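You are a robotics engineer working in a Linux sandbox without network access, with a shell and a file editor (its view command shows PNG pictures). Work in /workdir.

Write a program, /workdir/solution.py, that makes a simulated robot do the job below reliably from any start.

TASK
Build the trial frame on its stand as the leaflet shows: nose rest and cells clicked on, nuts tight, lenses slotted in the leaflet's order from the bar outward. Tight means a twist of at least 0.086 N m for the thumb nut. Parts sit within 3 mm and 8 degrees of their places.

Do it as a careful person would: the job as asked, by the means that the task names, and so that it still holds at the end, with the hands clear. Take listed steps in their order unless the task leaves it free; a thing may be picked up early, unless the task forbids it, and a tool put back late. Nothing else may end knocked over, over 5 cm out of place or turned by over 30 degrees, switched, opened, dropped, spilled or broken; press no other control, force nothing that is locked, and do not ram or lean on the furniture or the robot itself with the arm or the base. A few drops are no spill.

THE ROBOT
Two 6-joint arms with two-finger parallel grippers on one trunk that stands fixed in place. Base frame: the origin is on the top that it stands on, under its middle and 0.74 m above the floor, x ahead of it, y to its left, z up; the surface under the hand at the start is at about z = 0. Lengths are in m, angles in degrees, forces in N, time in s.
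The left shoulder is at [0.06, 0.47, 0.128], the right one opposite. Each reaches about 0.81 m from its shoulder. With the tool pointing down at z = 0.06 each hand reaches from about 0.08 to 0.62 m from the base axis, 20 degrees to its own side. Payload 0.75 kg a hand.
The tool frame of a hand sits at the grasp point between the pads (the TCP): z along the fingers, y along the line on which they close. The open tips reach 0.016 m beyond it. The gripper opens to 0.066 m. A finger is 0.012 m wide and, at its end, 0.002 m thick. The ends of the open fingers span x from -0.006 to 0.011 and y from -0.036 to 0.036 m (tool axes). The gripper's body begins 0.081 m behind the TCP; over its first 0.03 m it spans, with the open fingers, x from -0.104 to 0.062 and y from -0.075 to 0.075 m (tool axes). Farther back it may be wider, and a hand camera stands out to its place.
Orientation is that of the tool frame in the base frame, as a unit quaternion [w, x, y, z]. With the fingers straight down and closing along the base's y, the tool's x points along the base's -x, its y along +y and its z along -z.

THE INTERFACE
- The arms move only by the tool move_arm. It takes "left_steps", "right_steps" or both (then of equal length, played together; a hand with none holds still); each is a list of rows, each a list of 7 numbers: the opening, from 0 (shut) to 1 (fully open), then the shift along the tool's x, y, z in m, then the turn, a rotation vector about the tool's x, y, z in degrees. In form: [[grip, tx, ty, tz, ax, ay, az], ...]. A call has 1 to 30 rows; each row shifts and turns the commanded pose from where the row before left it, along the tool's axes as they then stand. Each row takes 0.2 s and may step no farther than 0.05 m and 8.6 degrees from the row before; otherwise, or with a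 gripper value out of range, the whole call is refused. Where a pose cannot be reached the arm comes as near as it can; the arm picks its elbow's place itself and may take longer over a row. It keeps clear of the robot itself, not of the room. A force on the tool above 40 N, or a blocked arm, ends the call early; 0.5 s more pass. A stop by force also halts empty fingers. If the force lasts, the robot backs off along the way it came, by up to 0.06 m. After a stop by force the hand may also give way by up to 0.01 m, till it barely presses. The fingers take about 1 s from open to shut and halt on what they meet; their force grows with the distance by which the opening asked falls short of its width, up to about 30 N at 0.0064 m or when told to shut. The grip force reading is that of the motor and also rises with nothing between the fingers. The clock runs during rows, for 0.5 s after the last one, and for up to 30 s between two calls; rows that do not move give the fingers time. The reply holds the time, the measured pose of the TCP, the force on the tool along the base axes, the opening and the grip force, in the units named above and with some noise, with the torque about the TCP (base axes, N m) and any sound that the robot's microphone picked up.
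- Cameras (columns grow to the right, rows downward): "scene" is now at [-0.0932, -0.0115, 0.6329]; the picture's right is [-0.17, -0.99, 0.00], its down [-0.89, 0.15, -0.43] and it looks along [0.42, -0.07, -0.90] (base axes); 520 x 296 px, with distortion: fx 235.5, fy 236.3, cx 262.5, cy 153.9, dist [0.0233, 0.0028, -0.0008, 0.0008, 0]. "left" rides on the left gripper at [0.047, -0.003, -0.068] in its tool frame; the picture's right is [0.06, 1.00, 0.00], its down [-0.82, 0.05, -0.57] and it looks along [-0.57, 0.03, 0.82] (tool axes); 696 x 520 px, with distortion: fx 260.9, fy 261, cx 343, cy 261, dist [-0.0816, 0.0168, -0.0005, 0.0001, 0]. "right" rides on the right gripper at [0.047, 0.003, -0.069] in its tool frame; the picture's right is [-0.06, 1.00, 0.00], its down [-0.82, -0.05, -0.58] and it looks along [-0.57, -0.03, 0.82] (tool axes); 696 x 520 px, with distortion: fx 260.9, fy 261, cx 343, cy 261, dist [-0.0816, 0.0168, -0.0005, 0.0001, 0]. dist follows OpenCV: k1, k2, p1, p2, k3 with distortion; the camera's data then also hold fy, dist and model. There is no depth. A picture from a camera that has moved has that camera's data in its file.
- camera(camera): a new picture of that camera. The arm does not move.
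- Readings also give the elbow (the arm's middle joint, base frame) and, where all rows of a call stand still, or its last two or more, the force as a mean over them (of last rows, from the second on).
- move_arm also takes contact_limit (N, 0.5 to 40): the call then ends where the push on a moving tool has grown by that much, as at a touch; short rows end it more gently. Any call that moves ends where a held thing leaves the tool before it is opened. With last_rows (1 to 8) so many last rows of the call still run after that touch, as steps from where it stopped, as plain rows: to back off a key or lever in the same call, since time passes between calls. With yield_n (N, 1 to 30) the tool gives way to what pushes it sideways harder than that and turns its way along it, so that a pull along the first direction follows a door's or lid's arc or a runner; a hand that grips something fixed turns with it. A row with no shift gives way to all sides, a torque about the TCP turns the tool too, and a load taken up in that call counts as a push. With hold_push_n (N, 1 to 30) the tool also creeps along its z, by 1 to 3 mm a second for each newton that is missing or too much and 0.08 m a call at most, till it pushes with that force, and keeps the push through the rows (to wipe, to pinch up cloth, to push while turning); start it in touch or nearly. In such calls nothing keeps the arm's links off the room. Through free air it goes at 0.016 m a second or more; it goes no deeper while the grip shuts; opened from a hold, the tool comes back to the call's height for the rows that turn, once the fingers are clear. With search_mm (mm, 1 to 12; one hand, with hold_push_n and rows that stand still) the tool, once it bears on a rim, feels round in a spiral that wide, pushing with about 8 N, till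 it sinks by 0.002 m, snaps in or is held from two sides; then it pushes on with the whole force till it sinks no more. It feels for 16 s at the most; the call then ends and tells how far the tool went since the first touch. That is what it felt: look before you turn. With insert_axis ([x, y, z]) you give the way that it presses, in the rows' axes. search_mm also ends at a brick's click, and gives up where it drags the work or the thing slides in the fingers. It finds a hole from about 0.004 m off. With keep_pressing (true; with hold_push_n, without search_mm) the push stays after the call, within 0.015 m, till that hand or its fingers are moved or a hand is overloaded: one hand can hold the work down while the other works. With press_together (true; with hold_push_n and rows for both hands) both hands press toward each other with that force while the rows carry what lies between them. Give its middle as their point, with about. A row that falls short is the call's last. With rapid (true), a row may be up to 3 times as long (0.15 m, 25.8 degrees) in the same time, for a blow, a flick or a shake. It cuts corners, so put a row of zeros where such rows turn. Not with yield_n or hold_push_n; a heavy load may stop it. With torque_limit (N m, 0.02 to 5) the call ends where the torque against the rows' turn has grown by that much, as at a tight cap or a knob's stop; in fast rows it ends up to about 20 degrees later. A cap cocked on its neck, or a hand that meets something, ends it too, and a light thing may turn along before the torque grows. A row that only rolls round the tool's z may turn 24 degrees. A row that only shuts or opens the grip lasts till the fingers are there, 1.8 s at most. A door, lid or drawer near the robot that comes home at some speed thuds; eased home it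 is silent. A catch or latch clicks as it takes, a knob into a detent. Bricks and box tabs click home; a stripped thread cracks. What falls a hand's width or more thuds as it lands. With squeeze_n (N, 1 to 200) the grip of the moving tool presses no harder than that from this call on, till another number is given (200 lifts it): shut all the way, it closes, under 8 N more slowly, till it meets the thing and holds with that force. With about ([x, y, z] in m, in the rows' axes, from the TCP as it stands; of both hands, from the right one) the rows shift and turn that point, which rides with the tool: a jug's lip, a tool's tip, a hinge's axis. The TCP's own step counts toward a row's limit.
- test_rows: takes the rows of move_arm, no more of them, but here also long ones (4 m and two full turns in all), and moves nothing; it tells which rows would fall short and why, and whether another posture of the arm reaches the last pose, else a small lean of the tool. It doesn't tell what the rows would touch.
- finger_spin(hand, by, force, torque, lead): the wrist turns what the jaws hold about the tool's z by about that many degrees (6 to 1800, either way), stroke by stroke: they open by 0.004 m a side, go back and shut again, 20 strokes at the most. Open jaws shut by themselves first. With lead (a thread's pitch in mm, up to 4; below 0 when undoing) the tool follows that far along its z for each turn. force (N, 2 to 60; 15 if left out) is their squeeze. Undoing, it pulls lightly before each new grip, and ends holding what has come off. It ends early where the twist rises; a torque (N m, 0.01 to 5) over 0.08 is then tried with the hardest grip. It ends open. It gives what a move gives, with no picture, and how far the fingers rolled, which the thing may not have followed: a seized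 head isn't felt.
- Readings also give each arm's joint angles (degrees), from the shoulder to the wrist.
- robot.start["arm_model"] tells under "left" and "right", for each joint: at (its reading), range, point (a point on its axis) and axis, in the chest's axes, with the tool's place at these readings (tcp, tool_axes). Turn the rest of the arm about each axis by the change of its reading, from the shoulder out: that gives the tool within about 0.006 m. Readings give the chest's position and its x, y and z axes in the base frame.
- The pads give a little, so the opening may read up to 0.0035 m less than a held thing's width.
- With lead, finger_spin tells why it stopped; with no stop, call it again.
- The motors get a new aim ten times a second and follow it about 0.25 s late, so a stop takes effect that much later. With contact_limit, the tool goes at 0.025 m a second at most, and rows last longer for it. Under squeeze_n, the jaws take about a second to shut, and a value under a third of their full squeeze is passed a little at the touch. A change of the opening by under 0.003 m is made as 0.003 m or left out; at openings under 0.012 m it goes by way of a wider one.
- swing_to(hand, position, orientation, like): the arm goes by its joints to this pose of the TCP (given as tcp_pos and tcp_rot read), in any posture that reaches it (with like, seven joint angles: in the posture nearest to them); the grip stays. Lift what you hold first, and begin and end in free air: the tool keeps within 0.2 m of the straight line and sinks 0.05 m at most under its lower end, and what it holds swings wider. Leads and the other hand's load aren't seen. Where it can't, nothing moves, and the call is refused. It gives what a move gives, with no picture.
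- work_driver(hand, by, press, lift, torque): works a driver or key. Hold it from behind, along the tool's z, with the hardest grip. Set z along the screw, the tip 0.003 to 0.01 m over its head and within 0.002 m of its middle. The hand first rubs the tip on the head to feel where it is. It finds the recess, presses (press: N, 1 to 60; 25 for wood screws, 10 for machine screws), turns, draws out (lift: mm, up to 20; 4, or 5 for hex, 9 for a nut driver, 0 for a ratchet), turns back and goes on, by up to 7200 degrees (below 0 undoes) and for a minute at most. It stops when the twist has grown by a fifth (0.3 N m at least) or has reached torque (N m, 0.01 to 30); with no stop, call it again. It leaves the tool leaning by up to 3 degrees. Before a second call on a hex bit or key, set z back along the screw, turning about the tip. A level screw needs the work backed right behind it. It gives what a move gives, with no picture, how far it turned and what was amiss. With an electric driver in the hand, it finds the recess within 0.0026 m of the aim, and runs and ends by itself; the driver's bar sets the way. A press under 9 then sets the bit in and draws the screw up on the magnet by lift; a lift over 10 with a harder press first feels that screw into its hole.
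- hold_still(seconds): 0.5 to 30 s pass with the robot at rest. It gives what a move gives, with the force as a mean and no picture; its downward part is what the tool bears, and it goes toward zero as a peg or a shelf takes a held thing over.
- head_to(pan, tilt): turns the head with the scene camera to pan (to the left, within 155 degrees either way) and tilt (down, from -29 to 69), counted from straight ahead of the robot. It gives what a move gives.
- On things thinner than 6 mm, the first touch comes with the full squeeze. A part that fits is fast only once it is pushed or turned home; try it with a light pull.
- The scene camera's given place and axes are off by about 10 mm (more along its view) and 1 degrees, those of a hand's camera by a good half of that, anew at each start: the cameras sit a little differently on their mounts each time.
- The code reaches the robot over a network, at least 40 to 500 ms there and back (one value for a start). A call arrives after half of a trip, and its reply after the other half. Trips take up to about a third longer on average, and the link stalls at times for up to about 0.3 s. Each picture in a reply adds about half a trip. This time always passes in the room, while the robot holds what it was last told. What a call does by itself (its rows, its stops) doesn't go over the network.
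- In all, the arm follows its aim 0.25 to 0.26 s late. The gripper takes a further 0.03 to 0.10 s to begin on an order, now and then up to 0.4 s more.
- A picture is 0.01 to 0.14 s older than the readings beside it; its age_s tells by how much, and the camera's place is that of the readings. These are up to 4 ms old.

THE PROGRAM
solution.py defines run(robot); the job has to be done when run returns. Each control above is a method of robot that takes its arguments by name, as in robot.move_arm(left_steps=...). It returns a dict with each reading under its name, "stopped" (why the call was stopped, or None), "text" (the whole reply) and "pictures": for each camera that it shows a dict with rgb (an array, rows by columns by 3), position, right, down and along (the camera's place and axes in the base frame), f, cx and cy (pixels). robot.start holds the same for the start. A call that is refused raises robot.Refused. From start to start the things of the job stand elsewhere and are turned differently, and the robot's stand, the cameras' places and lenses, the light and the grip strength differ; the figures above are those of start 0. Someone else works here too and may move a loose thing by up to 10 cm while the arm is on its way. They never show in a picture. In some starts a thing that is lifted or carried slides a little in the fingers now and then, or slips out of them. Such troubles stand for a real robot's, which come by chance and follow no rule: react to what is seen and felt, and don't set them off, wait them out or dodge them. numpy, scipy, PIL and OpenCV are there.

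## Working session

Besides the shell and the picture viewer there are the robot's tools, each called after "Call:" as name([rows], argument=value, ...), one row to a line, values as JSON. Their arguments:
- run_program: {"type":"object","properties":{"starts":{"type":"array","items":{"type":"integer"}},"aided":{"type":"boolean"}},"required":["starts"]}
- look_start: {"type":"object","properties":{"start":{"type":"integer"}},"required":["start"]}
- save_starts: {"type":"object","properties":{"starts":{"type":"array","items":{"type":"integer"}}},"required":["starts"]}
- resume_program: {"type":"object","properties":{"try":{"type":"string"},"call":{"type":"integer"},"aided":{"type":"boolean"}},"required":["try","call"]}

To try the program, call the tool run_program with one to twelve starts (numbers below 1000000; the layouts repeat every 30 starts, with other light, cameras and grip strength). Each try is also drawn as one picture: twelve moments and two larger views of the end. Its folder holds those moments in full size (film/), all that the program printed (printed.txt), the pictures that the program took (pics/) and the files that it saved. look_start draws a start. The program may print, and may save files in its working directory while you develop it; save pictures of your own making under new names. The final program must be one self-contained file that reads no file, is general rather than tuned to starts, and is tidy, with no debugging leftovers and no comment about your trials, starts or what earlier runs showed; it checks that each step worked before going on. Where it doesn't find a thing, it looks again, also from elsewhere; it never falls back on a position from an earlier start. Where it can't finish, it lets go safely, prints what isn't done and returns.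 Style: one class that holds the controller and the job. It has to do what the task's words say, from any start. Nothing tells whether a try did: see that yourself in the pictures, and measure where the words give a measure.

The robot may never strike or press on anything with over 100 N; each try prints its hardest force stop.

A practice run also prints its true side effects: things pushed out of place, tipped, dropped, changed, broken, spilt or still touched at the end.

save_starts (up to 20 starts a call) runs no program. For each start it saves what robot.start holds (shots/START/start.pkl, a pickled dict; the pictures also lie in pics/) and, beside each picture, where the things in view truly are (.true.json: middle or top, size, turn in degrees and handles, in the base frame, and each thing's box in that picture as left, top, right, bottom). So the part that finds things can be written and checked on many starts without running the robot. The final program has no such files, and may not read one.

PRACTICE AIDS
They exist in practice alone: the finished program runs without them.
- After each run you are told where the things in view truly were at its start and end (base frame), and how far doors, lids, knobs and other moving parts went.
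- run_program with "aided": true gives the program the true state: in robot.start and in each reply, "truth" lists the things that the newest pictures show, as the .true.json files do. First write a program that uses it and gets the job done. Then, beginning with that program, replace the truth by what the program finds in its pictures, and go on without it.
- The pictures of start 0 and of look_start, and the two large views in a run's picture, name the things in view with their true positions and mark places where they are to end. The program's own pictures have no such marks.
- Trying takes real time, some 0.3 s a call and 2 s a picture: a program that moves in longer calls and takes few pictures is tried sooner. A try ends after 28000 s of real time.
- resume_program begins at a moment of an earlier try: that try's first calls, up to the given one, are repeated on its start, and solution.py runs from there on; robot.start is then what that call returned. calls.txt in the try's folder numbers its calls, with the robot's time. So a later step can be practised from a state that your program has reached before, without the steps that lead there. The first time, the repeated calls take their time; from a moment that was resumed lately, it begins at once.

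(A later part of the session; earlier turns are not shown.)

```bash
cd /workdir && cat src/e_things.py src/f_control.py
```

```text
# ---------------------------------------------------------------------------
# The job, as the leaflet shows it.
# ---------------------------------------------------------------------------

SHAPES = {'stand': make_shape(stand_solids()), 'parts board': make_shape(parts_board_solids()),
          'lens board': make_shape(lens_board_solids()), 'bar': make_shape(bar_solids()),
          'nose rest': make_shape(nose_rest_solids()), 'cell': make_shape(cell_solids()),
          'side arm': make_shape(side_arm_solids()), 'nut': make_shape(nut_solids())}
# Material and half size of the three flat things that the parts stand on.
PLATES = {'stand': ('teal', (91.7, 79.7)), 'parts board': ('wood', (99.8, 99.8)),
          'lens board': ('wood', (99.8, 99.8))}
# Lenses from the bar outward, for the cells on the left and on the right as seen from the front.
LENS_ORDER = {-1: ('red', 'yellow', 'green'), 1: ('black', 'blue', 'white')}
SHAPES.update({colour + ' lens': make_shape(lens_solids(colour)) for side in LENS_ORDER.values() for colour in side})
# Where the parts are kept: the board and the poses on it.
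HOMES = {'bar': ('lens board', [pose((0, 62, 32))]), 'nose rest': ('parts board', [pose((66, -72, 54.3))]),
         'cell': ('parts board', [pose((55, 12, 70)), pose((55, 78, 70))]),
         'side arm': ('parts board', [pose((-42, -65, 43)), pose((-80, -65, 43))]),
         'nut': ('parts board', [pose((2, -75, PLATE_TOP)), pose((2, -35, PLATE_TOP))])}
HOMES['lens'] = 'lens board', [pose((x, y, 27.3)) for x in (-62, 0, 62) for y in (-8, -68)]
# The directions of each kind of part that can point up when it lies loose.
RESTS = {'bar': [EZ, EY], 'nut': [EZ, -EZ, EY], 'lens': [EY],
         'nose rest': [(0, -0.94, -0.35), (0, 0.9, 0.44), (-0.99, 0, -0.11), (0.99, 0, -0.11)],
         'cell': [EY, (0, 0.85, -0.53), (0, -0.96, 0.28), EZ, (0.91, 0.05, -0.4), (-0.91, 0.05, -0.4)],
         'side arm': [(0, 0.21, 0.98), EX, -EX, -EZ]}
# Those of them in which it is safe to lay the part down for a new grip.
STEADY = {'bar': RESTS['bar'], 'nut': RESTS['nut'], 'lens': [], 'nose rest': RESTS['nose rest'],
          'cell': RESTS['cell'][:3], 'side arm': RESTS['side arm'][:3]}
# Where each kind of part may be pinched: the middle between the fingers, the closing axis, the width and a cost.
PINCHES = {
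    'bar': [((x, 0, -4), EY, 9.8, abs(x) / 2) for x in (0, -30, 30)]
           + [((x, 0, -5.9), EZ, 11.8, 15) for x in (-32, 32)],
    'nose rest': [((x, 0, -1.5), EY, 16.7, abs(x)) for x in (0, -2.5, 2.5)]
                 + [((0, y, 1), EX, 11.8, 5 + abs(y)) for y in (0, -3, 3)] + [((0, 0, 9.5), EX, 10.3, 15)],
    'cell': [((0, 0, -1.5), EY, 16.7, 0), ((0, -16, -39), EX, 45.8, 0), ((0, 0, -1), EX, 15.6, 10),
             ((0, -20, -56), EX, 16.4, 25)],
    'side arm': [((0, y, 5.5), EX, 8.8, abs(y - 55) / 3) for y in (35, 55, 90)]
                + [((0, y, 4.9), EZ, 9.4, abs(y - 60) / 3) for y in (35, 60, 88)],
    'nut': [((0, 0, 8.5), EX, 15.6, 0), ((0, 0, 5), EX, 15.6, 5)],
    'lens': [((0, 0, 39.5), EY, 2.7, 0), ((0, 0, 26), EY, 2.7, 10), ((0, 0, -13), EY, 2.7, 20),
             ((0, 0, 0), EX, 37.7, 10)]}
# The point of the tool that goes to a pinch's middle.
BITE = np.array([3.2, 0, 12])
# How each kind goes in: the height at which it meets its seat, how far behind the seat it comes down till then,
# the most that it may be dropped, the points that have to be in line, and how it may lie once it is in.
SEATS = {kind: SimpleNamespace(entry=entry, behind=behind, drop=drop, keys=np.array(keys, float), play=play)
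         for kind, entry, behind, drop, keys, play in (
             ('bar', 8, 0, 0, [(-70, 0, -12), (70, 0, -12)], (0.6, 0.4, 0.3, 1, 0.2, 0.3)),
             ('nose rest', 11, 6, 0, [(-6, 0, -11), (6, 0, -11)], (1, 0.4, 0.4, 1, 1, 1)),
             ('cell', 11, -7, 0, [(-8, 0, -11), (8, 0, -11)], (1, 0.4, 0.4, 1, 1, 1)),
             ('side arm', 11, 0, 0, [(0, 0, 0), (0, 80, 0)], (0.6, 0.6, 0.3, 0.4, 1, 0.6)),
             ('nut', 8, 0, 0, [(0, 0, 0)], (0.4, 0.4, 3, 2, 2, 0.1)),
             ('lens', 15.5, -3, 9, [(-17, 0, -8), (17, 0, -8)], (0.8, 0.6, 0.4, 1.5, 3, 1.5)))}
# The leaflet is a card that leans back from its lower edge; all else on the bench is lower than the ceiling.
LEAFLET_LEAN, LEAFLET_HALF, LEAFLET_HEIGHT = 27, 214, 300
LEAFLET_DRAWINGS = [(153, 38), (25, 42), (-128, 42)] + [(y, z) for y in (153, 52, -50, -151) for z in (124, 212)]
CEILING = 118
# Where the hands pass a part, and how far from it the taking hand starts.
MEETING, STAND_OFF = (230, 0, 180), 90
# The merit from which a part counts as seen; how far one is looked for around its pose; how it may shift on the way.
PLAIN = 0.3
LEEWAY = {'loose': (6, 6, 1.5, 4, 4, 10), 'held': (4, 1, 4, 3, 15, 3), 'placed': (2, 2, 3, 3, 3, 3)}
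CARRIED = (0.4, 0.1, 0.8, 0.3, 1.5, 0.3)


def leaflet_pose(view):
    """The pose of the leaflet's lower edge, found by its dark drawings on light paper; None if not in view."""
    around = [(-15, 0), (15, 0), (0, -6), (-45, 6), (45, 6), (0, -28)]
    spots = carry(turn_y(LEAFLET_LEAN), [(0, y + dy, z + dz) for y, z in LEAFLET_DRAWINGS for dy, dz in around])
    feet = level_grid(np.arange(340, 640, 5.0), np.arange(-220, 320, 5.0), 0).reshape(-1, 1, 3)
    light, found = np.log(cv2.GaussianBlur(view.grey, (0, 0), 1.5) + 10), []
    for yaw in range(-30, 31, 2):
        pixels = pixels_of(view, feet + spots @ rot((0, 0, yaw)).T)
        level, clear = (sample(image, pixels).reshape(len(feet), -1, 6) for image in (light, view.clear))
        contrast = np.minimum(level[..., 3:].min(2) - level[..., :3].max(2), level[..., 3:].min(2) - level.max(2) + 0.4)
        score = np.mean(ramp(contrast, 0, 0.35) * clear.min(2), 1)
        found.append((score.max(), yaw, score.argmax()))
    score, yaw, k = max(found)
    return turn_z(yaw, feet[k, 0]) if score > 0.35 else None


@functools.cache
def grasps_of(model, kind):
    """The ways to hold a kind of part: poses of the tool in its frame, at every slant about each closing axis."""
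    grasps = []
    for (middle, axis, width, cost), slant, flip in itertools.product(PINCHES[kind], range(0, 360, 15), (1, -1)):
        y, z = flip * axis, rot(slant * axis) @ np.roll(axis, 1)
        tool = pose(middle, np.c_[np.cross(y, z), y, z]) @ pose(-BITE)
        if hand_clearance(carry(inv(tool), SHAPES[model].cloud), width + 1.4, width + 8) > 0.2:
            grasps.append(Node(tool=tool, width=width, cost=cost))
    return grasps


def turns_of(kind):
    """The turns that leave a kind of part as it was."""
    return [turn_z(angle) for angle in range(0, 180 if kind == 'nut' else 1, 30)]


@functools.cache
def hands_apart(giver, taker):
    """The least room between a hand that holds a part and one that comes along its own axis to take it."""
    if giver.tool[:3, 2] @ taker.tool[:3, 2] > 0.55:
        return 0.0
    least = 8.0
    for back in (0, 10, 25, 50):
        relative = inv(giver.tool) @ taker.tool @ pose((0, 0, -back))
        least = min(least, hand_clearance(carry(relative, hand_cloud(taker.width + 12)), giver.width, giver.width + 8, 8))
        if least > 0:
            least = min(least, hand_clearance(carry(inv(relative), hand_cloud(giver.width)), taker.width, taker.width + 12, 8))
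        if least <= 0:
            break
    return least


@functools.cache
def rests_for(model, kind, grasp):
    """The resting poses in which a part can be laid on the bench, or taken from it, with a grasp."""
    rests = [resting_pose(SHAPES[model], unit(up)) for up in STEADY[kind]]
    return {k: rest for k, rest in enumerate(rests) if (rest @ grasp.tool)[2, 2] < -0.6
            and abs((rest @ grasp.tool)[2, 1]) < 0.2 and carry(rest @ grasp.tool, hand_hull(grasp.width + 12))[:, 2].min() > 0.6}


class Setback(Exception):
    """A step did not go as planned."""


class FrameBuilder:
    """Builds the trial frame with two arms and their hand cameras."""

    def __init__(self, robot):
        self.robot = robot
        self.cov = np.zeros((0, 0))
        self.things, self.leaflet = [], pose((455, 0, 0))
        self.arms = [self.add_arm(hand) for hand in SIDE]
        self.take_readings(robot.start)
        self.stand, self.parts_board, self.lens_board = self.plates = [self.add_thing(name, name) for name in PLATES]
        self.parts = self.add_parts()

    # -- What is known: one filter over the arms' errors and the poses of all things -------------

    def add_unknowns(self, spread):
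        count = len(self.cov)
        self.cov = np.pad(self.cov, (0, len(spread)))
        self.cov[count:, count:] = np.diag(np.square(spread))
        return slice(count, count + len(spread))

    def add_arm(self, hand):
        picture = self.robot.start['pictures'][hand]
        tool = tool_reading(self.robot.start, hand)
        mount = inv(tool) @ camera_reading(picture)
        arm = Node(name=hand, kind='arm', state='free', parent=None, errors=EXACT.copy(), load=None, grip=1.0,
                   at=self.add_unknowns(ERROR_SPREAD), q=joints_for(hand, tool), aim=None, sure=False,
                   way=np.zeros(6), bias=np.zeros((2, 6)), mount=mount, white=grey_level(picture['rgb']))
        arm.camera = Node(name=hand + ' camera', kind='camera', parent=arm, local=mount,
                          at=self.add_unknowns((5, 4, 7, 0.4, 0.4, 0.4)))
        return arm

    def add_thing(self, name, model, base=None, goal=None):
        thing = Node(name=name, model=model, kind='lens' if model.endswith(' lens') else model, base=base, goal=goal,
                     shape=SHAPES[model], parent=None, local=None, at=self.add_unknowns(np.zeros(6)), state='unseen',
                     examined=False, last_seen=None, blanks=[], failed=[])
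        self.things.append(thing)
        return thing

    def other(self, arm):
        return self.arms[arm is self.arms[0]]

    def place_of(self, node):
        """The pose in the room of an arm's tool, a camera or a thing."""
        if node is None:
            return np.eye(4)
        if node.kind == 'arm':
            return links(node.name, node.q, node.errors)[-1]
        return self.place_of(node.parent) @ node.local

    def motion_of(self, node):
        """How a node moves in the room with each of the filter's unknowns."""
        out = np.zeros((6, len(self.cov)))
        while node is not None:
            out[:, node.at] = (error_jacobian(node.name, node.q, node.errors) if node.kind == 'arm'
                               else adjoint(self.place_of(node)))
            node = node.parent
        return out

    def relative_motion(self, thing, node):
        """The same for a thing as seen from a node, along the thing's own axes."""
        return adjoint(inv(self.place_of(thing))) @ (self.motion_of(thing) - self.motion_of(node))

    def put(self, thing, parent, place, state):
        """Forget where a thing was and take it to be about there."""
        thing.parent, thing.local, thing.state = parent, inv(self.place_of(parent)) @ place, state
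        self.cov[thing.at] = self.cov[:, thing.at] = 0

    def attach(self, thing, parent, state):
        """From now on the thing moves with another parent."""
        change = np.eye(len(self.cov))
        change[thing.at] = self.relative_motion(thing, parent)
        thing.local = inv(self.place_of(parent)) @ self.place_of(thing)
        thing.parent, thing.state, self.cov = parent, state, change @ self.cov @ change.T

    def doubt(self, thing, spread, place):
        """Covariance for spreads about a thing's middle: along the axes of the tool that holds it, or the room's."""
        axes = thing.local[:3, :3].T if thing.state == 'held' else place[:3, :3].T
        return scatter(pose(thing.shape.middle, axes), spread)

    def loosen(self, thing, spread):
        self.cov[thing.at, thing.at] += self.doubt(thing, spread, self.place_of(thing))

    def fuse(self, thing, camera, fit, floor, gate):
        """Update the filter with a fitted pose, unless that is too far from what the filter expects."""
        wanted = inv(self.place_of(camera)) @ fit.place

        def miss():
            return twist(inv(self.place_of(thing)) @ self.place_of(camera) @ wanted)

        jacobian = self.relative_motion(thing, camera)
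        spread = self.cov @ jacobian.T
        prior = jacobian @ spread + 1e-6 * np.eye(6)
        blunt = np.linalg.inv(np.eye(6) + fit.information @ floor)
        information = blunt @ fit.information
        gain = np.linalg.inv(np.eye(6) + information @ prior)
        shift = prior @ gain @ (information @ miss() + blunt @ fit.pull)
        left_over = miss() - shift
        fit.surprise = shift @ np.linalg.solve(prior, shift) + left_over @ information @ left_over
        if fit.surprise > gate:
            return False
        for _ in range(2):
            step = spread @ np.linalg.solve(prior, miss() - left_over)
            for arm in self.arms:
                arm.errors = arm.errors + step[arm.at]
            for node in [arm.camera for arm in self.arms] + self.things:
                if node.local is not None:
                    node.local = stepped(node.local, step[node.at])
        self.cov = self.cov - spread @ gain @ information @ spread.T
        self.cov = (self.cov + self.cov.T) / 2
        return True

    def set_joints(self, arm, q):
        """Take new joint readings; the tool's own small error fades as the posture changes."""
        kept = math.exp(-np.linalg.norm(q - arm.q) / 60)
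        tool = np.arange(arm.at.stop - 6, arm.at.stop)
        arm.q, arm.errors = q, np.r_[arm.errors[:-6], arm.errors[-6:] * kept]
        self.cov[tool] *= kept
        self.cov[:, tool] *= kept
        self.cov[tool, tool] += (1 - kept ** 2 + 0.002) * ERROR_SPREAD[-6:] ** 2

    def take_readings(self, reply):
        for arm in self.arms:
            self.set_joints(arm, joint_reading(reply, arm.name))
            arm.opening = reply[arm.name + '_opening'] * 1000
            arm.force = np.array(reply[arm.name + '_ft_force'])
        self.heard = reply.get('text', '')
        return reply

    # -- Moving ----------------------------------------------------------------------------------

    def call(self, control, **arguments):
        try:
            return self.take_readings(getattr(self.robot, control)(**arguments))
        except self.robot.Refused as refusal:
            raise Setback(f'{control} was refused: {refusal}') from refusal

    def lead(self, arm, q):
        """The aim that brings the joints to q."""
        return q + drag(q, arm.way) + arm.bias[(arm.way > 0) * 1, range(6)]

    def anchor(self, arm):
        """Set the commanded pose anew, which rows can only change but not tell."""
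        aim = self.lead(arm, arm.q)
        tool = links(arm.name, aim)[-1]
        x, y, z, w = Rotation.from_matrix(tool[:3, :3]).as_quat()
        self.call('swing_to', hand=arm.name, position=(tool[:3, 3] / 1000).tolist(), orientation=[w, x, y, z],
                  like=np.insert(aim, 2, 0).tolist())
        arm.aim, arm.sure = aim, True

    def send(self, arm, aims, **options):
        """Play joint aims as rows; gives the reason if the arm was stopped."""
        frames = [links(arm.name, arm.aim)[-1]]
        for aim in aims:
            start, end = frames[-1], links(arm.name, aim)[-1]
            step = gap(end, start)
            count = 1 + int(max(np.linalg.norm(step[:3]) / 49, np.linalg.norm(step[3:]) / 8.5))
            frames += [between(start, end, (k + 1) / count) for k in range(count)]
        for first in range(0, len(frames) - 1, 30):
            part = frames[first:first + 31]
            rows = [[arm.grip, *(twist(inv(a) @ b) / (1000, 1000, 1000, 1, 1, 1)).tolist()]
                    for a, b in zip(part, part[1:])]
            reply = self.call('move_arm', **{arm.name + '_steps': rows}, **options)
            if reply['stopped']:
                arm.aim, arm.sure = arm.q, False
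                return reply['stopped']
        arm.aim = aims[-1]
        return None

    def move(self, arm, path, pace=32.0, learn=True, **options):
        """Take the joints along a path, at most pace millimetres a row, easing in and out."""
        path = np.array([arm.q, *path])
        tools = [links(arm.name, q)[-1] for q in path]
        steps = np.array([gap(b, a) for a, b in zip(tools, tools[1:])])
        cost = np.max([np.linalg.norm(steps[:, :3], axis=1), np.linalg.norm(steps[:, 3:], axis=1) * 4.2,
                       np.abs(np.diff(path, axis=0)).max(1) * 3], 0)
        done = np.r_[0, np.cumsum(cost + 1e-6)]
        count = int(done[-1] / pace + min(2.9, 1 + done[-1] / 8))
        speed = np.minimum(1, np.minimum(np.arange(1, count + 1) / 2, np.arange(count, 0, -1) / 4))
        marks = np.cumsum(speed) / speed.sum() * done[-1]
        aims, last, stride = [], arm.q, np.zeros(6)
        for q in np.array([np.interp(marks, done, joint) for joint in path.T]).T:
            way = np.where(np.abs(q - last) > 0.02, np.sign(q - last), arm.way)
            stride = np.where(way == arm.way, stride, 0) + np.abs(q - last)
            arm.way, last = way, q
            aims.append(self.lead(arm, q))
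        stopped = self.send(arm, aims, **options)
        arm.wanted, arm.trim = path[-1], np.zeros(6)
        if learn and not stopped:
            miss = (arm.aim - self.lead(arm, arm.q)) * (stride > 0.6)
            if np.abs(miss).max() > 1.2:
                arm.sure = False
            else:
                forward = (arm.way > 0) * 1
                arm.bias[forward, range(6)] += 0.3 * miss
                arm.bias[1 - forward, range(6)] += 0.15 * miss
        arm.offset = arm.bias[(arm.way > 0) * 1, range(6)]
        return stopped

    def inch(self, arm, tool, key, along, steer=True):
        """One short stage of an approach along a direction; gives the reason if the arm was stopped.

        While it steers, it makes up for what the last stage missed at a key point of the tool.
        """
        def joints(place):
            return np.clip(joints_for(arm.name, place @ pose(-key), arm.errors), LOWEST, HIGHEST)

        here, last, goal = (place @ pose(key) for place in (
            self.place_of(arm), links(arm.name, arm.wanted, arm.errors)[-1], tool))
        shift, turn = np.split(gap(last, here), 2)
        miss = np.r_[shift - 0.7 * along * (shift @ along), along * (turn @ along)]
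        if steer:
            arm.trim = arm.trim + 0.5 * miss
            arm.way = np.clip((joints(nudge(here, miss + gap(goal, last))) - arm.q) / 0.08, -1, 1)
        else:
            arm.way = np.clip((joints(goal) - arm.wanted) / 0.04, -1, 1)
        start, end = joints(nudge(last, arm.trim)), joints(nudge(goal, arm.trim))
        arm.wanted = joints(goal)
        return self.send(arm, [q + drag(q, arm.way) + arm.offset for q in ((start + 2 * end) / 3, end)])

    def set_grip(self, arm, opening):
        arm.grip = min(1.0, opening / 66)
        self.send(arm, [arm.aim])

    def line_to(self, arm, tool):
        """The joint path that takes the tool straight to a pose."""
        start = self.place_of(arm)
        count = 1 + int(np.linalg.norm(gap(tool, start) * (1, 1, 1, 2, 2, 2)) / 8)
        return [np.clip(joints_for(arm.name, between(start, tool, (k + 1) / count), arm.errors), LOWEST, HIGHEST)
                for k in range(count)]

    def aside(self, arm, tool, points, along):
        """How far points that ride with the tool are beside their places, across a direction."""
        miss = carry(tool, points) - carry(self.place_of(arm), points)
        return miss - np.outer(miss @ along, along)
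```

```bash
cd /workdir && cat src/g_look.py src/h_travel.py src/i_find.py
```

```text
    # -- Looking ---------------------------------------------------------------------------------

    def snap(self, arm, picture=None):
        """A new view through a hand's camera."""
        if picture is None:
            picture = self.robot.camera(camera=arm.name)['pictures'][arm.name]
        self.set_joints(arm, joints_for(arm.name, camera_reading(picture) @ inv(arm.mount)))
        view = make_view(picture, arm.white)
        view.arm, view.pose = arm, self.place_of(arm.camera)
        own = [PALM.solids[0]] + [s for piece in FINGERS + [FINGER_ROOT] for s in both_fingers(piece, arm.opening)]
        mask_out(view, [carry(inv(arm.camera.local), solid) for solid in own])
        other = self.other(arm)
        frames = links(other.name, other.q, other.errors)
        view.hand = [(PALM, frames[6]), (FOREARM, frames[3])] + [
            (FINGER, frames[6] @ np.diag((1, side, 1, 1)) @ pose((0, other.opening / 2, 0))) for side in (1, -1)]
        return view

    def sight(self, view, thing, place):
        """A view with all that may hide a thing in it, if the thing is at that place."""
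        back = inv(view.pose)
        middle = carry(back @ place, thing.shape.middle)
        others = []
        for shape, where in view.hand + [(t.shape, self.place_of(t)) for t in self.things
                                         if t is not thing and t.state != 'unseen']:
            centre = carry(back @ where, shape.middle)
            along = np.clip(centre @ middle / (middle @ middle), 0, 1)
            if np.linalg.norm(centre - along * middle) < shape.radius + thing.shape.radius:
                others.append((shape, back @ where))
        return view, others

    def fit(self, view, thing, leeway=12, place=None, spread=np.zeros(6)):
        """Fit a thing in the newest view of a camera, near where the filter has it or near a place."""
        view.pose = self.place_of(view.arm.camera)
        place = self.place_of(thing) if place is None else place
        moves = adjoint(inv(place)) @ (self.motion_of(thing if thing.state != 'unseen' else None)
                                       - self.motion_of(view.arm.camera))
        cov = moves @ self.cov @ moves.T + self.doubt(thing, spread, place) + 1e-6 * np.eye(6)
        return align([self.sight(view, thing, place)], thing.shape, place, cov, leeway)

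    def accept(self, view, thing, fit, gate=math.inf):
        """Take a fit into the filter, allowing for what is not exact in the shapes and the lens."""
        ray = thing.shape.middle - (inv(fit.place) @ view.pose)[:3, 3]
        far, size = np.linalg.norm(ray), thing.shape.radius
        side = 0.1 + far / 1200
        turn = side / size / RAD
        floor = scatter(pose(thing.shape.middle, pointing(ray, (0.6, 0.7, 0.4))),
                        (side, side, side * max(1.5, far / size), 2 * turn, 2 * turn, turn))
        taken = self.fuse(thing, view.arm.camera, fit, floor, gate)
        view.pose = self.place_of(view.arm.camera)
        return taken

    def shift_to(self, view, thing, fit, spread):
        """A thing is found somewhere else than where it was."""
        self.put(thing, thing.parent, fit.prior, 'loose' if thing.state == 'unseen' else thing.state)
        self.loosen(thing, spread)
        self.accept(view, thing, fit)

    def calibrate(self, arm, picture=None):
        """Find how a camera sits on its hand from the look of the fingers."""
        view = self.snap(arm, picture)
        mask_out(view, [])
        arm.shape = make_shape({'dark': [s for piece in FINGERS for s in both_fingers(piece, arm.opening)]})
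        if self.cov[arm.camera.at, arm.camera.at].trace() > 10:
            given, trials = arm.camera.local, []
            for shift in itertools.product((0, -7, 7), (0,), (0, -9, 9), (0,), (0,), (0,)):
                arm.camera.local = nudge(given, np.array(shift))
                fit = self.fit(view, arm, 60)
                trials.append((fit.support, (inv(fit.place) @ view.pose)[:3, 3].tolist()))
            arm.camera.local = pose(max(trials)[1], given[:3, :3])
        fit = self.fit(view, arm, 6)
        if fit.support > 0.35:
            self.accept(view, arm, fit)
        return fit

    def in_view(self, view, thing):
        """The share of a thing that lies in the clear part of a view."""
        cloud = thing.shape.cloud[::1 + len(thing.shape.cloud) // 200]
        points = carry(inv(view.pose) @ self.place_of(thing), cloud)
        return np.mean(sample(view.clear, project(view, points)) * (points[:, 2] > 15))

    def plate_fit(self, view, plate):
        """The best fit of the stand or a board anywhere in a view, or None."""
        material, half = PLATES[plate.model]
        fits = [self.fit(view, plate, 12, spot @ turn_z(quarter), (15, 15, 0, 0, 0, 6))
                for spot in plate_spots(view, material, half, 2)
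                for quarter in range(0, 360, 90 if half[0] == half[1] else 180)]
        best = max((f for f in fits if f.count > 300 and f.support > 0.5), key=upright_support, default=None)
        return best if best and upright_support(best) > 0.35 else None

    def find_plates(self, view, wanted):
        """Search a view for plates, the plainest first; what stands on one is taken to have moved with it."""
        seen = []
        while True:
            fits = [(plate, self.plate_fit(view, plate)) for plate in wanted if plate not in seen]
            fits = [(plate, fit) for plate, fit in fits if fit]
            if not fits:
                return seen
            plate, fit = max(fits, key=lambda f: f[1].support * min(f[1].count, 450))
            if plate.state == 'unseen' or not self.accept(view, plate, fit, 30):
                self.shift_to(view, plate, fit, (60, 60, 0, 0, 0, 20))
            seen.append(plate)

    def track_plates(self, view):
        """Follow the stand and the boards in a new view; gives those that it shows."""
        seen, missing = [], [plate for plate in self.plates if plate.state == 'unseen']
        for plate in sorted((p for p in self.plates if p not in missing), key=lambda p: -self.in_view(view, p)):
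            if self.in_view(view, plate) < 0.08:
                continue
            self.loosen(plate, (0.15, 0.15, 0, 0, 0, 0.05))
            fit = self.fit(view, plate)
            if fit.support > 0.45 and fit.count > 50 + fit.reach ** 2 and self.accept(view, plate, fit, 30):
                seen.append(plate)
            elif fit.count > 150 and self.in_view(view, plate) > 0.3:
                missing.append(plate)
        return seen + self.find_plates(view, missing)

    def fit_in(self, views, thing, place, spread):
        """Fit a thing in several views, whose poses are taken as they are."""
        return align([self.sight(view, thing, place) for view in views], thing.shape, place,
                     self.doubt(thing, spread, place))

    def vacant(self, thing, place, leeway):
        """Whether a thing could be at a place without being inside another."""
        points, middle = carry(place, thing.shape.cloud[::3]), carry(place, thing.shape.middle)
        if any(np.linalg.norm(blank - middle[:2]) < 10 for blank in thing.blanks):
            return False
        for other in self.things:
            if other is not thing and other.state != 'unseen':
                back = inv(self.place_of(other))
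                twin = other.kind == thing.kind and np.linalg.norm(carry(back, middle) - other.shape.middle) < 6
                if twin or depth_in(other.shape, carry(back, points)).max() > leeway:
                    return False
        return True

    def homes_of(self, thing):
        board, places = HOMES[thing.kind]
        board = next(plate for plate in self.plates if plate.name == board)
        return [self.place_of(board) @ place for place in places]

    def rests_of(self, thing):
        """The ways in which a thing may lie: on a level top, or astray on its holder."""
        astray = [pose(home[:3, 3] * EZ - thing.shape.middle * (1, 1, 0)) for home in HOMES[thing.kind][1][:1]]
        return [resting_pose(thing.shape, unit(up)) for up in RESTS[thing.kind]] + astray

    def best_fit(self, views, thing, places, spread):
        fits = [self.fit_in(views, thing, place, spread) for place in places if self.vacant(thing, place, 4.5)]
        return max((fit for fit in fits if fit.count > 30 and self.vacant(thing, fit.place, 3)), key=merit, default=None)

    def sweep_for(self, views, thing, low, high):
        """The best fit of a thing that lies loose between two corners."""
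        edges = [edge_maps(view, [outline(view, t.shape, inv(view.pose) @ self.place_of(t), step=1.5)
                                  for t in self.things if t is not thing and t.state != 'unseen']) for view in views]
        return self.best_fit(views, thing, sweep(views, edges, thing.shape, self.rests_of(thing), low, high, 24),
                             (3, 3, 2, 7, 7, 8))

    # -- Getting about ---------------------------------------------------------------------------

    def extent(self, arm):
        """Points that span a hand and its load, in the tool's frame."""
        points = hand_hull(max(arm.opening, 66 * arm.grip))
        return np.vstack([points, carry(arm.load.local, arm.load.shape.hull)]) if arm.load else points

    def balls(self, arm, q):
        balls = arm_balls(arm.name, q, arm.errors)
        if arm.load:
            hull = arm.load.shape.hull
            points = carry(links(arm.name, q, arm.errors)[-1] @ arm.load.local, hull[::1 + len(hull) // 12])
            balls = np.vstack([balls, np.c_[points, np.full(len(points), 10)]])
        return balls

    def room_gap(self, balls):
        """How far balls are from the leaflet and the head's mast."""
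        local = carry(inv(self.leaflet @ turn_y(LEAFLET_LEAN)), balls[:, :3])
        nearest = np.clip(local, (0, -LEAFLET_HALF, 0), (150, LEAFLET_HALF, LEAFLET_HEIGHT))
        return min((np.linalg.norm(local - nearest, axis=1) - balls[:, 3]).min(), ball_gap(balls, MAST_BALLS))

    def rise(self, arm, q):
        """The joint path on which a hand goes straight up from q till it is above all that is on the bench."""
        tool = links(arm.name, q, arm.errors)[-1]
        need = CEILING - carry(tool, self.extent(arm))[:, 2].min()
        heights = np.linspace(0, need, 2 + int(need / 10))[1:] if need > 0 else []
        return [q] + [np.clip(joints_for(arm.name, lifted(tool, z), arm.errors), LOWEST, HIGHEST) for z in heights]

    def crossing(self, arm, start, end, tuck):
        """A joint path that stays above the bench, with the arm tucked in on the way by some degrees."""
        path, extent = [], self.extent(arm)
        for share in np.linspace(0, 1, 2 + int((np.abs(end - start).max() + tuck) / 3)):
            q = start + share * (end - start) + tuck * math.sin(math.pi * share) * np.array([0, -1, 0.7, 0, 0, 0])
            q = np.clip(q, LOWEST, HIGHEST)
            while carry(links(arm.name, q, arm.errors)[-1], extent)[:, 2].min() < CEILING - 5 and q[1] > LOWEST[1]:
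                q[1] -= 0.5
            path.append(q)
        return path

    def route(self, arm, q):
        """A path to q that is clear of the room and the other arm, or None."""
        up, down = self.rise(arm, arm.q), self.rise(arm, q)[::-1]
        other = self.balls(self.other(arm), self.other(arm).q)

        def gaps(path):
            return np.array([(self.room_gap(b), ball_gap(b, other)) for b in (self.balls(arm, p) for p in path)])

        least = np.minimum((20, 25), gaps([up[-1], down[0]]).min(0) - 2)
        if gaps(down)[:, 1].min() < 15:
            return None
        for tuck in (0, 12, 25, 45):
            across = self.crossing(arm, up[-1], down[0], tuck)
            if np.all(gaps(across) > least):
                return up + across + down
        return None

    def check(self, arm, stopped):
        if stopped:
            raise Setback(f'the {arm.name} arm was stopped: {stopped}')

    def follow(self, arm, path, pace=32.0):
        self.check(arm, self.move(arm, path, pace))

    def get_free(self, arm):
        """If an arm's commanded pose is in doubt, take it up into free air and set that anew."""
        if not arm.sure:
            arm.aim = arm.q if arm.aim is None else arm.aim
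            path = self.rise(arm, arm.q)
            if len(path) > 1:
                self.follow(arm, path, 20)
            self.anchor(arm)

    def travel(self, arm, q, beside=False):
        """Take an arm to a posture over the top of things; the other arm makes way if it has to."""
        self.get_free(arm)
        other, path = self.other(arm), self.route(arm, q)
        crowded = path is None or ball_gap(self.balls(arm, q), self.balls(other, other.q)) < 90
        if crowded and not beside and np.abs(other.q - PARKED)[:5].max() > 5:
            self.park(other)
            path = self.route(arm, q)
        if path is None:
            raise Setback(f'the {arm.name} arm has no clear way')
        self.follow(arm, path)

    def park(self, arm):
        parked = np.r_[PARKED[:5], np.clip(arm.q[5], -90, 90)]
        self.get_free(arm)
        self.follow(arm, self.route(arm, parked) or self.rise(arm, arm.q) + [parked])

    def viewpoint(self, arm, target, distance, tilts=(0, 12, 24, 36), headings=range(-180, 180, 30), near=None):
        """The handiest posture from which an arm's camera sees a point, with a cost; None if there is none."""
        found, near = [], arm.q if near is None else near
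        for tilt, heading in itertools.product(tilts, headings):
            axes = rot((0, 0, heading)) @ rot((0, 9 - tilt, 0)) @ DOWN
            tool = pose(target - axes @ (distance * SIGHT + arm.mount[:3, 3]), axes)
            q = joints_for(arm.name, tool, arm.errors)
            if slack(q) > 3 and carry(tool, self.extent(arm))[:, 2].min() > CEILING - 15:
                found.append((3 * abs(tilt - tilts[0]) + 0.3 * np.abs(q - near).sum(), tilt, heading, q))
        for cost, _, _, q in sorted(found):
            if self.room_gap(self.balls(arm, q)) > 20:
                return cost, q
        return None

    # -- Finding the parts -----------------------------------------------------------------------

    def track(self, view, thing, spread):
        """Follow a part in a new view, where it was or within a spread of that; tells whether it shows."""
        near = self.fit(view, thing)
        far = self.fit(view, thing, 20, spread=spread) if merit(near) < 0.7 else near
        if merit(near) > max(PLAIN, merit(far) - 0.08) and self.accept(view, thing, near, 25):
            return True
        if merit(far) < PLAIN + 0.05:
            return False
        self.loosen(thing, spread)
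        return self.accept(view, thing, far)

    def look(self, arm, *things):
        """Take a picture and follow in it the plates, the hand's load and some parts; view.seen tells which show."""
        view = self.snap(arm)
        view.seen = self.track_plates(view)
        for thing in dict.fromkeys((arm.load, *things)):
            if thing in self.parts and thing.state != 'unseen' and self.track(view, thing, LEEWAY[thing.state]):
                view.seen.append(thing)
        return view

    def look_at(self, target, distance, things=(), arms=None, **angles):
        """Look at a point with the handiest empty hand; gives None where none can."""
        target, options = np.array(target, float), []
        for arm in arms or [arm for arm in self.arms if arm.load is None]:
            found = self.viewpoint(arm, target, distance, **angles)
            if found:
                options.append((found[0] - 0.3 * SIDE[arm.name] * target[1], arm.name, arm, found[1]))
        if not options:
            return None
        arm, q = min(options)[2:]
        if arm.load is None:
            arm.grip = 1.0
        self.travel(arm, q)
        return self.look(arm, *things)

    def look_around(self, target, distance, count):
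        """Views of a point from several sides."""
        views, headings = [], list(range(-180, 180, 30))
        while len(views) < count:
            view = self.look_at(target, distance, tilts=(24, 12, 36, 0), headings=headings)
            if view is None:
                break
            views.append(view)
            tool = self.place_of(view.arm)
            headings = [h for h in headings if abs(wrap(h + 90 - yaw_of(tool[:, 1:]))) > 70]
        return views

    def lay(self, thing, place):
        """Take a part to lie loose at about a place, and to go along with the plate that it is on."""
        middle = carry(place, thing.shape.middle)
        under = [plate for plate in self.plates if plate.state != 'unseen'
                 and np.all(np.abs(carry(inv(self.place_of(plate)), middle)[:2]) < PLATES[plate.name][1])]
        self.put(thing, under[0] if under else None, place, 'loose')
        self.loosen(thing, (1.5, 1.5, 0.7, 2, 2, 3))

    def lose(self, thing):
        """Note that a part is not where it was."""
        if thing.state != 'unseen':
            thing.last_seen = carry(self.place_of(thing), thing.shape.middle)
            self.put(thing, None, self.place_of(thing), 'unseen')
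        thing.examined = False
        for arm in self.arms:
            if arm.load is thing:
                arm.load = None

    def search(self, things, middle, half):
        """Look over a square of the bench for parts: first on their holders, then lying loose."""
        views = self.look_around((*middle, 15), 1.6 * half, 3)
        if not views:
            return
        fits = [(thing, self.best_fit(views, thing, [home], (1.5, 1.5, 0.5, 2, 3, 2)))
                for thing in things for home in self.homes_of(thing)]
        for thing, fit in sorted((f for f in fits if f[1]), key=lambda f: -merit(f[1])):
            if thing.state == 'unseen' and merit(fit) > PLAIN + 0.05 and self.vacant(thing, fit.place, 3):
                self.lay(thing, fit.place)
                thing.examined = True
        for thing in things:
            if thing.state == 'unseen':
                fit = self.sweep_for(views, thing, middle - half, middle + half)
                if fit and merit(fit) > PLAIN:
                    self.lay(thing, fit.place)

    def examine(self, thing):
        """Look closely at a loose part from several sides and settle how it lies."""
        views = self.look_around(carry(self.place_of(thing), thing.shape.middle), 110 + 1.3 * thing.shape.radius, 3)
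        place = self.place_of(thing)
        middle = carry(place, thing.shape.middle)[:2]
        fits = [self.best_fit(views, thing, [place], (3, 3, 2, 7, 7, 8)),
                self.sweep_for(views, thing, middle - 30, middle + 30)] if views else []
        fit = max((fit for fit in fits if fit), key=merit, default=None)
        if fit is None or merit(fit) < PLAIN + 0.05:
            self.lose(thing)
            thing.blanks.append(middle)
        else:
            self.lay(thing, fit.place)
            thing.examined = True

    def find(self, thing):
        """Search for a part where it was last seen and then all over the bench."""
        spots = [(self.place_of(plate)[:2, 3], 170) for plate in self.plates]
        spots += [(np.array((x, y)), 150) for x in (150, 380) for y in (0, 240, -240)]
        near = self.homes_of(thing)[0][:2, 3] if thing.last_seen is None else thing.last_seen[:2]
        thing.blanks = []
        for middle, half in [(near, 130)] + sorted(spots, key=lambda spot: np.linalg.norm(spot[0] - near)):
            self.search([thing], middle, half)
            if thing.state != 'unseen' and not thing.examined:
                self.examine(thing)
            if thing.state != 'unseen':
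                return
        raise Setback(f'the {thing.name} is nowhere to be seen')

    def get_bearings(self):
        """Calibrate the cameras, then find the stand, the boards, the leaflet and the parts."""
        for arm in self.arms:
            for attempt in range(3):
                if self.calibrate(arm, None if attempt else self.robot.start['pictures'][arm.name]).support > 0.4:
                    break
                self.anchor(arm)
                self.set_grip(arm, 40 - 20 * attempt)
        for x, y in (310, -200), (310, 200), (310, 0), (220, -260), (220, 260), (400, -100), (400, 100):
            if any(plate.state == 'unseen' for plate in self.plates):
                self.look_at((x, y, 0), 400, headings=(0,))
        for plate in self.plates:
            if plate.state == 'unseen':
                raise Setback(f'the {plate.name} is nowhere to be seen')
        for arm in self.arms:
            view = self.look_at((540, 60 * SIDE[arm.name], 100), 400, arms=[arm], tilts=(50,), headings=(-20 * SIDE[arm.name],))
            leaflet = view and leaflet_pose(view)
            if leaflet is not None:
                self.leaflet = leaflet
                break
        for board, half in (self.parts_board, 180), (self.lens_board, 150):
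            self.search([part for part in self.parts if HOMES[part.kind][0] == board.name], self.place_of(board)[:2, 3], half)
```

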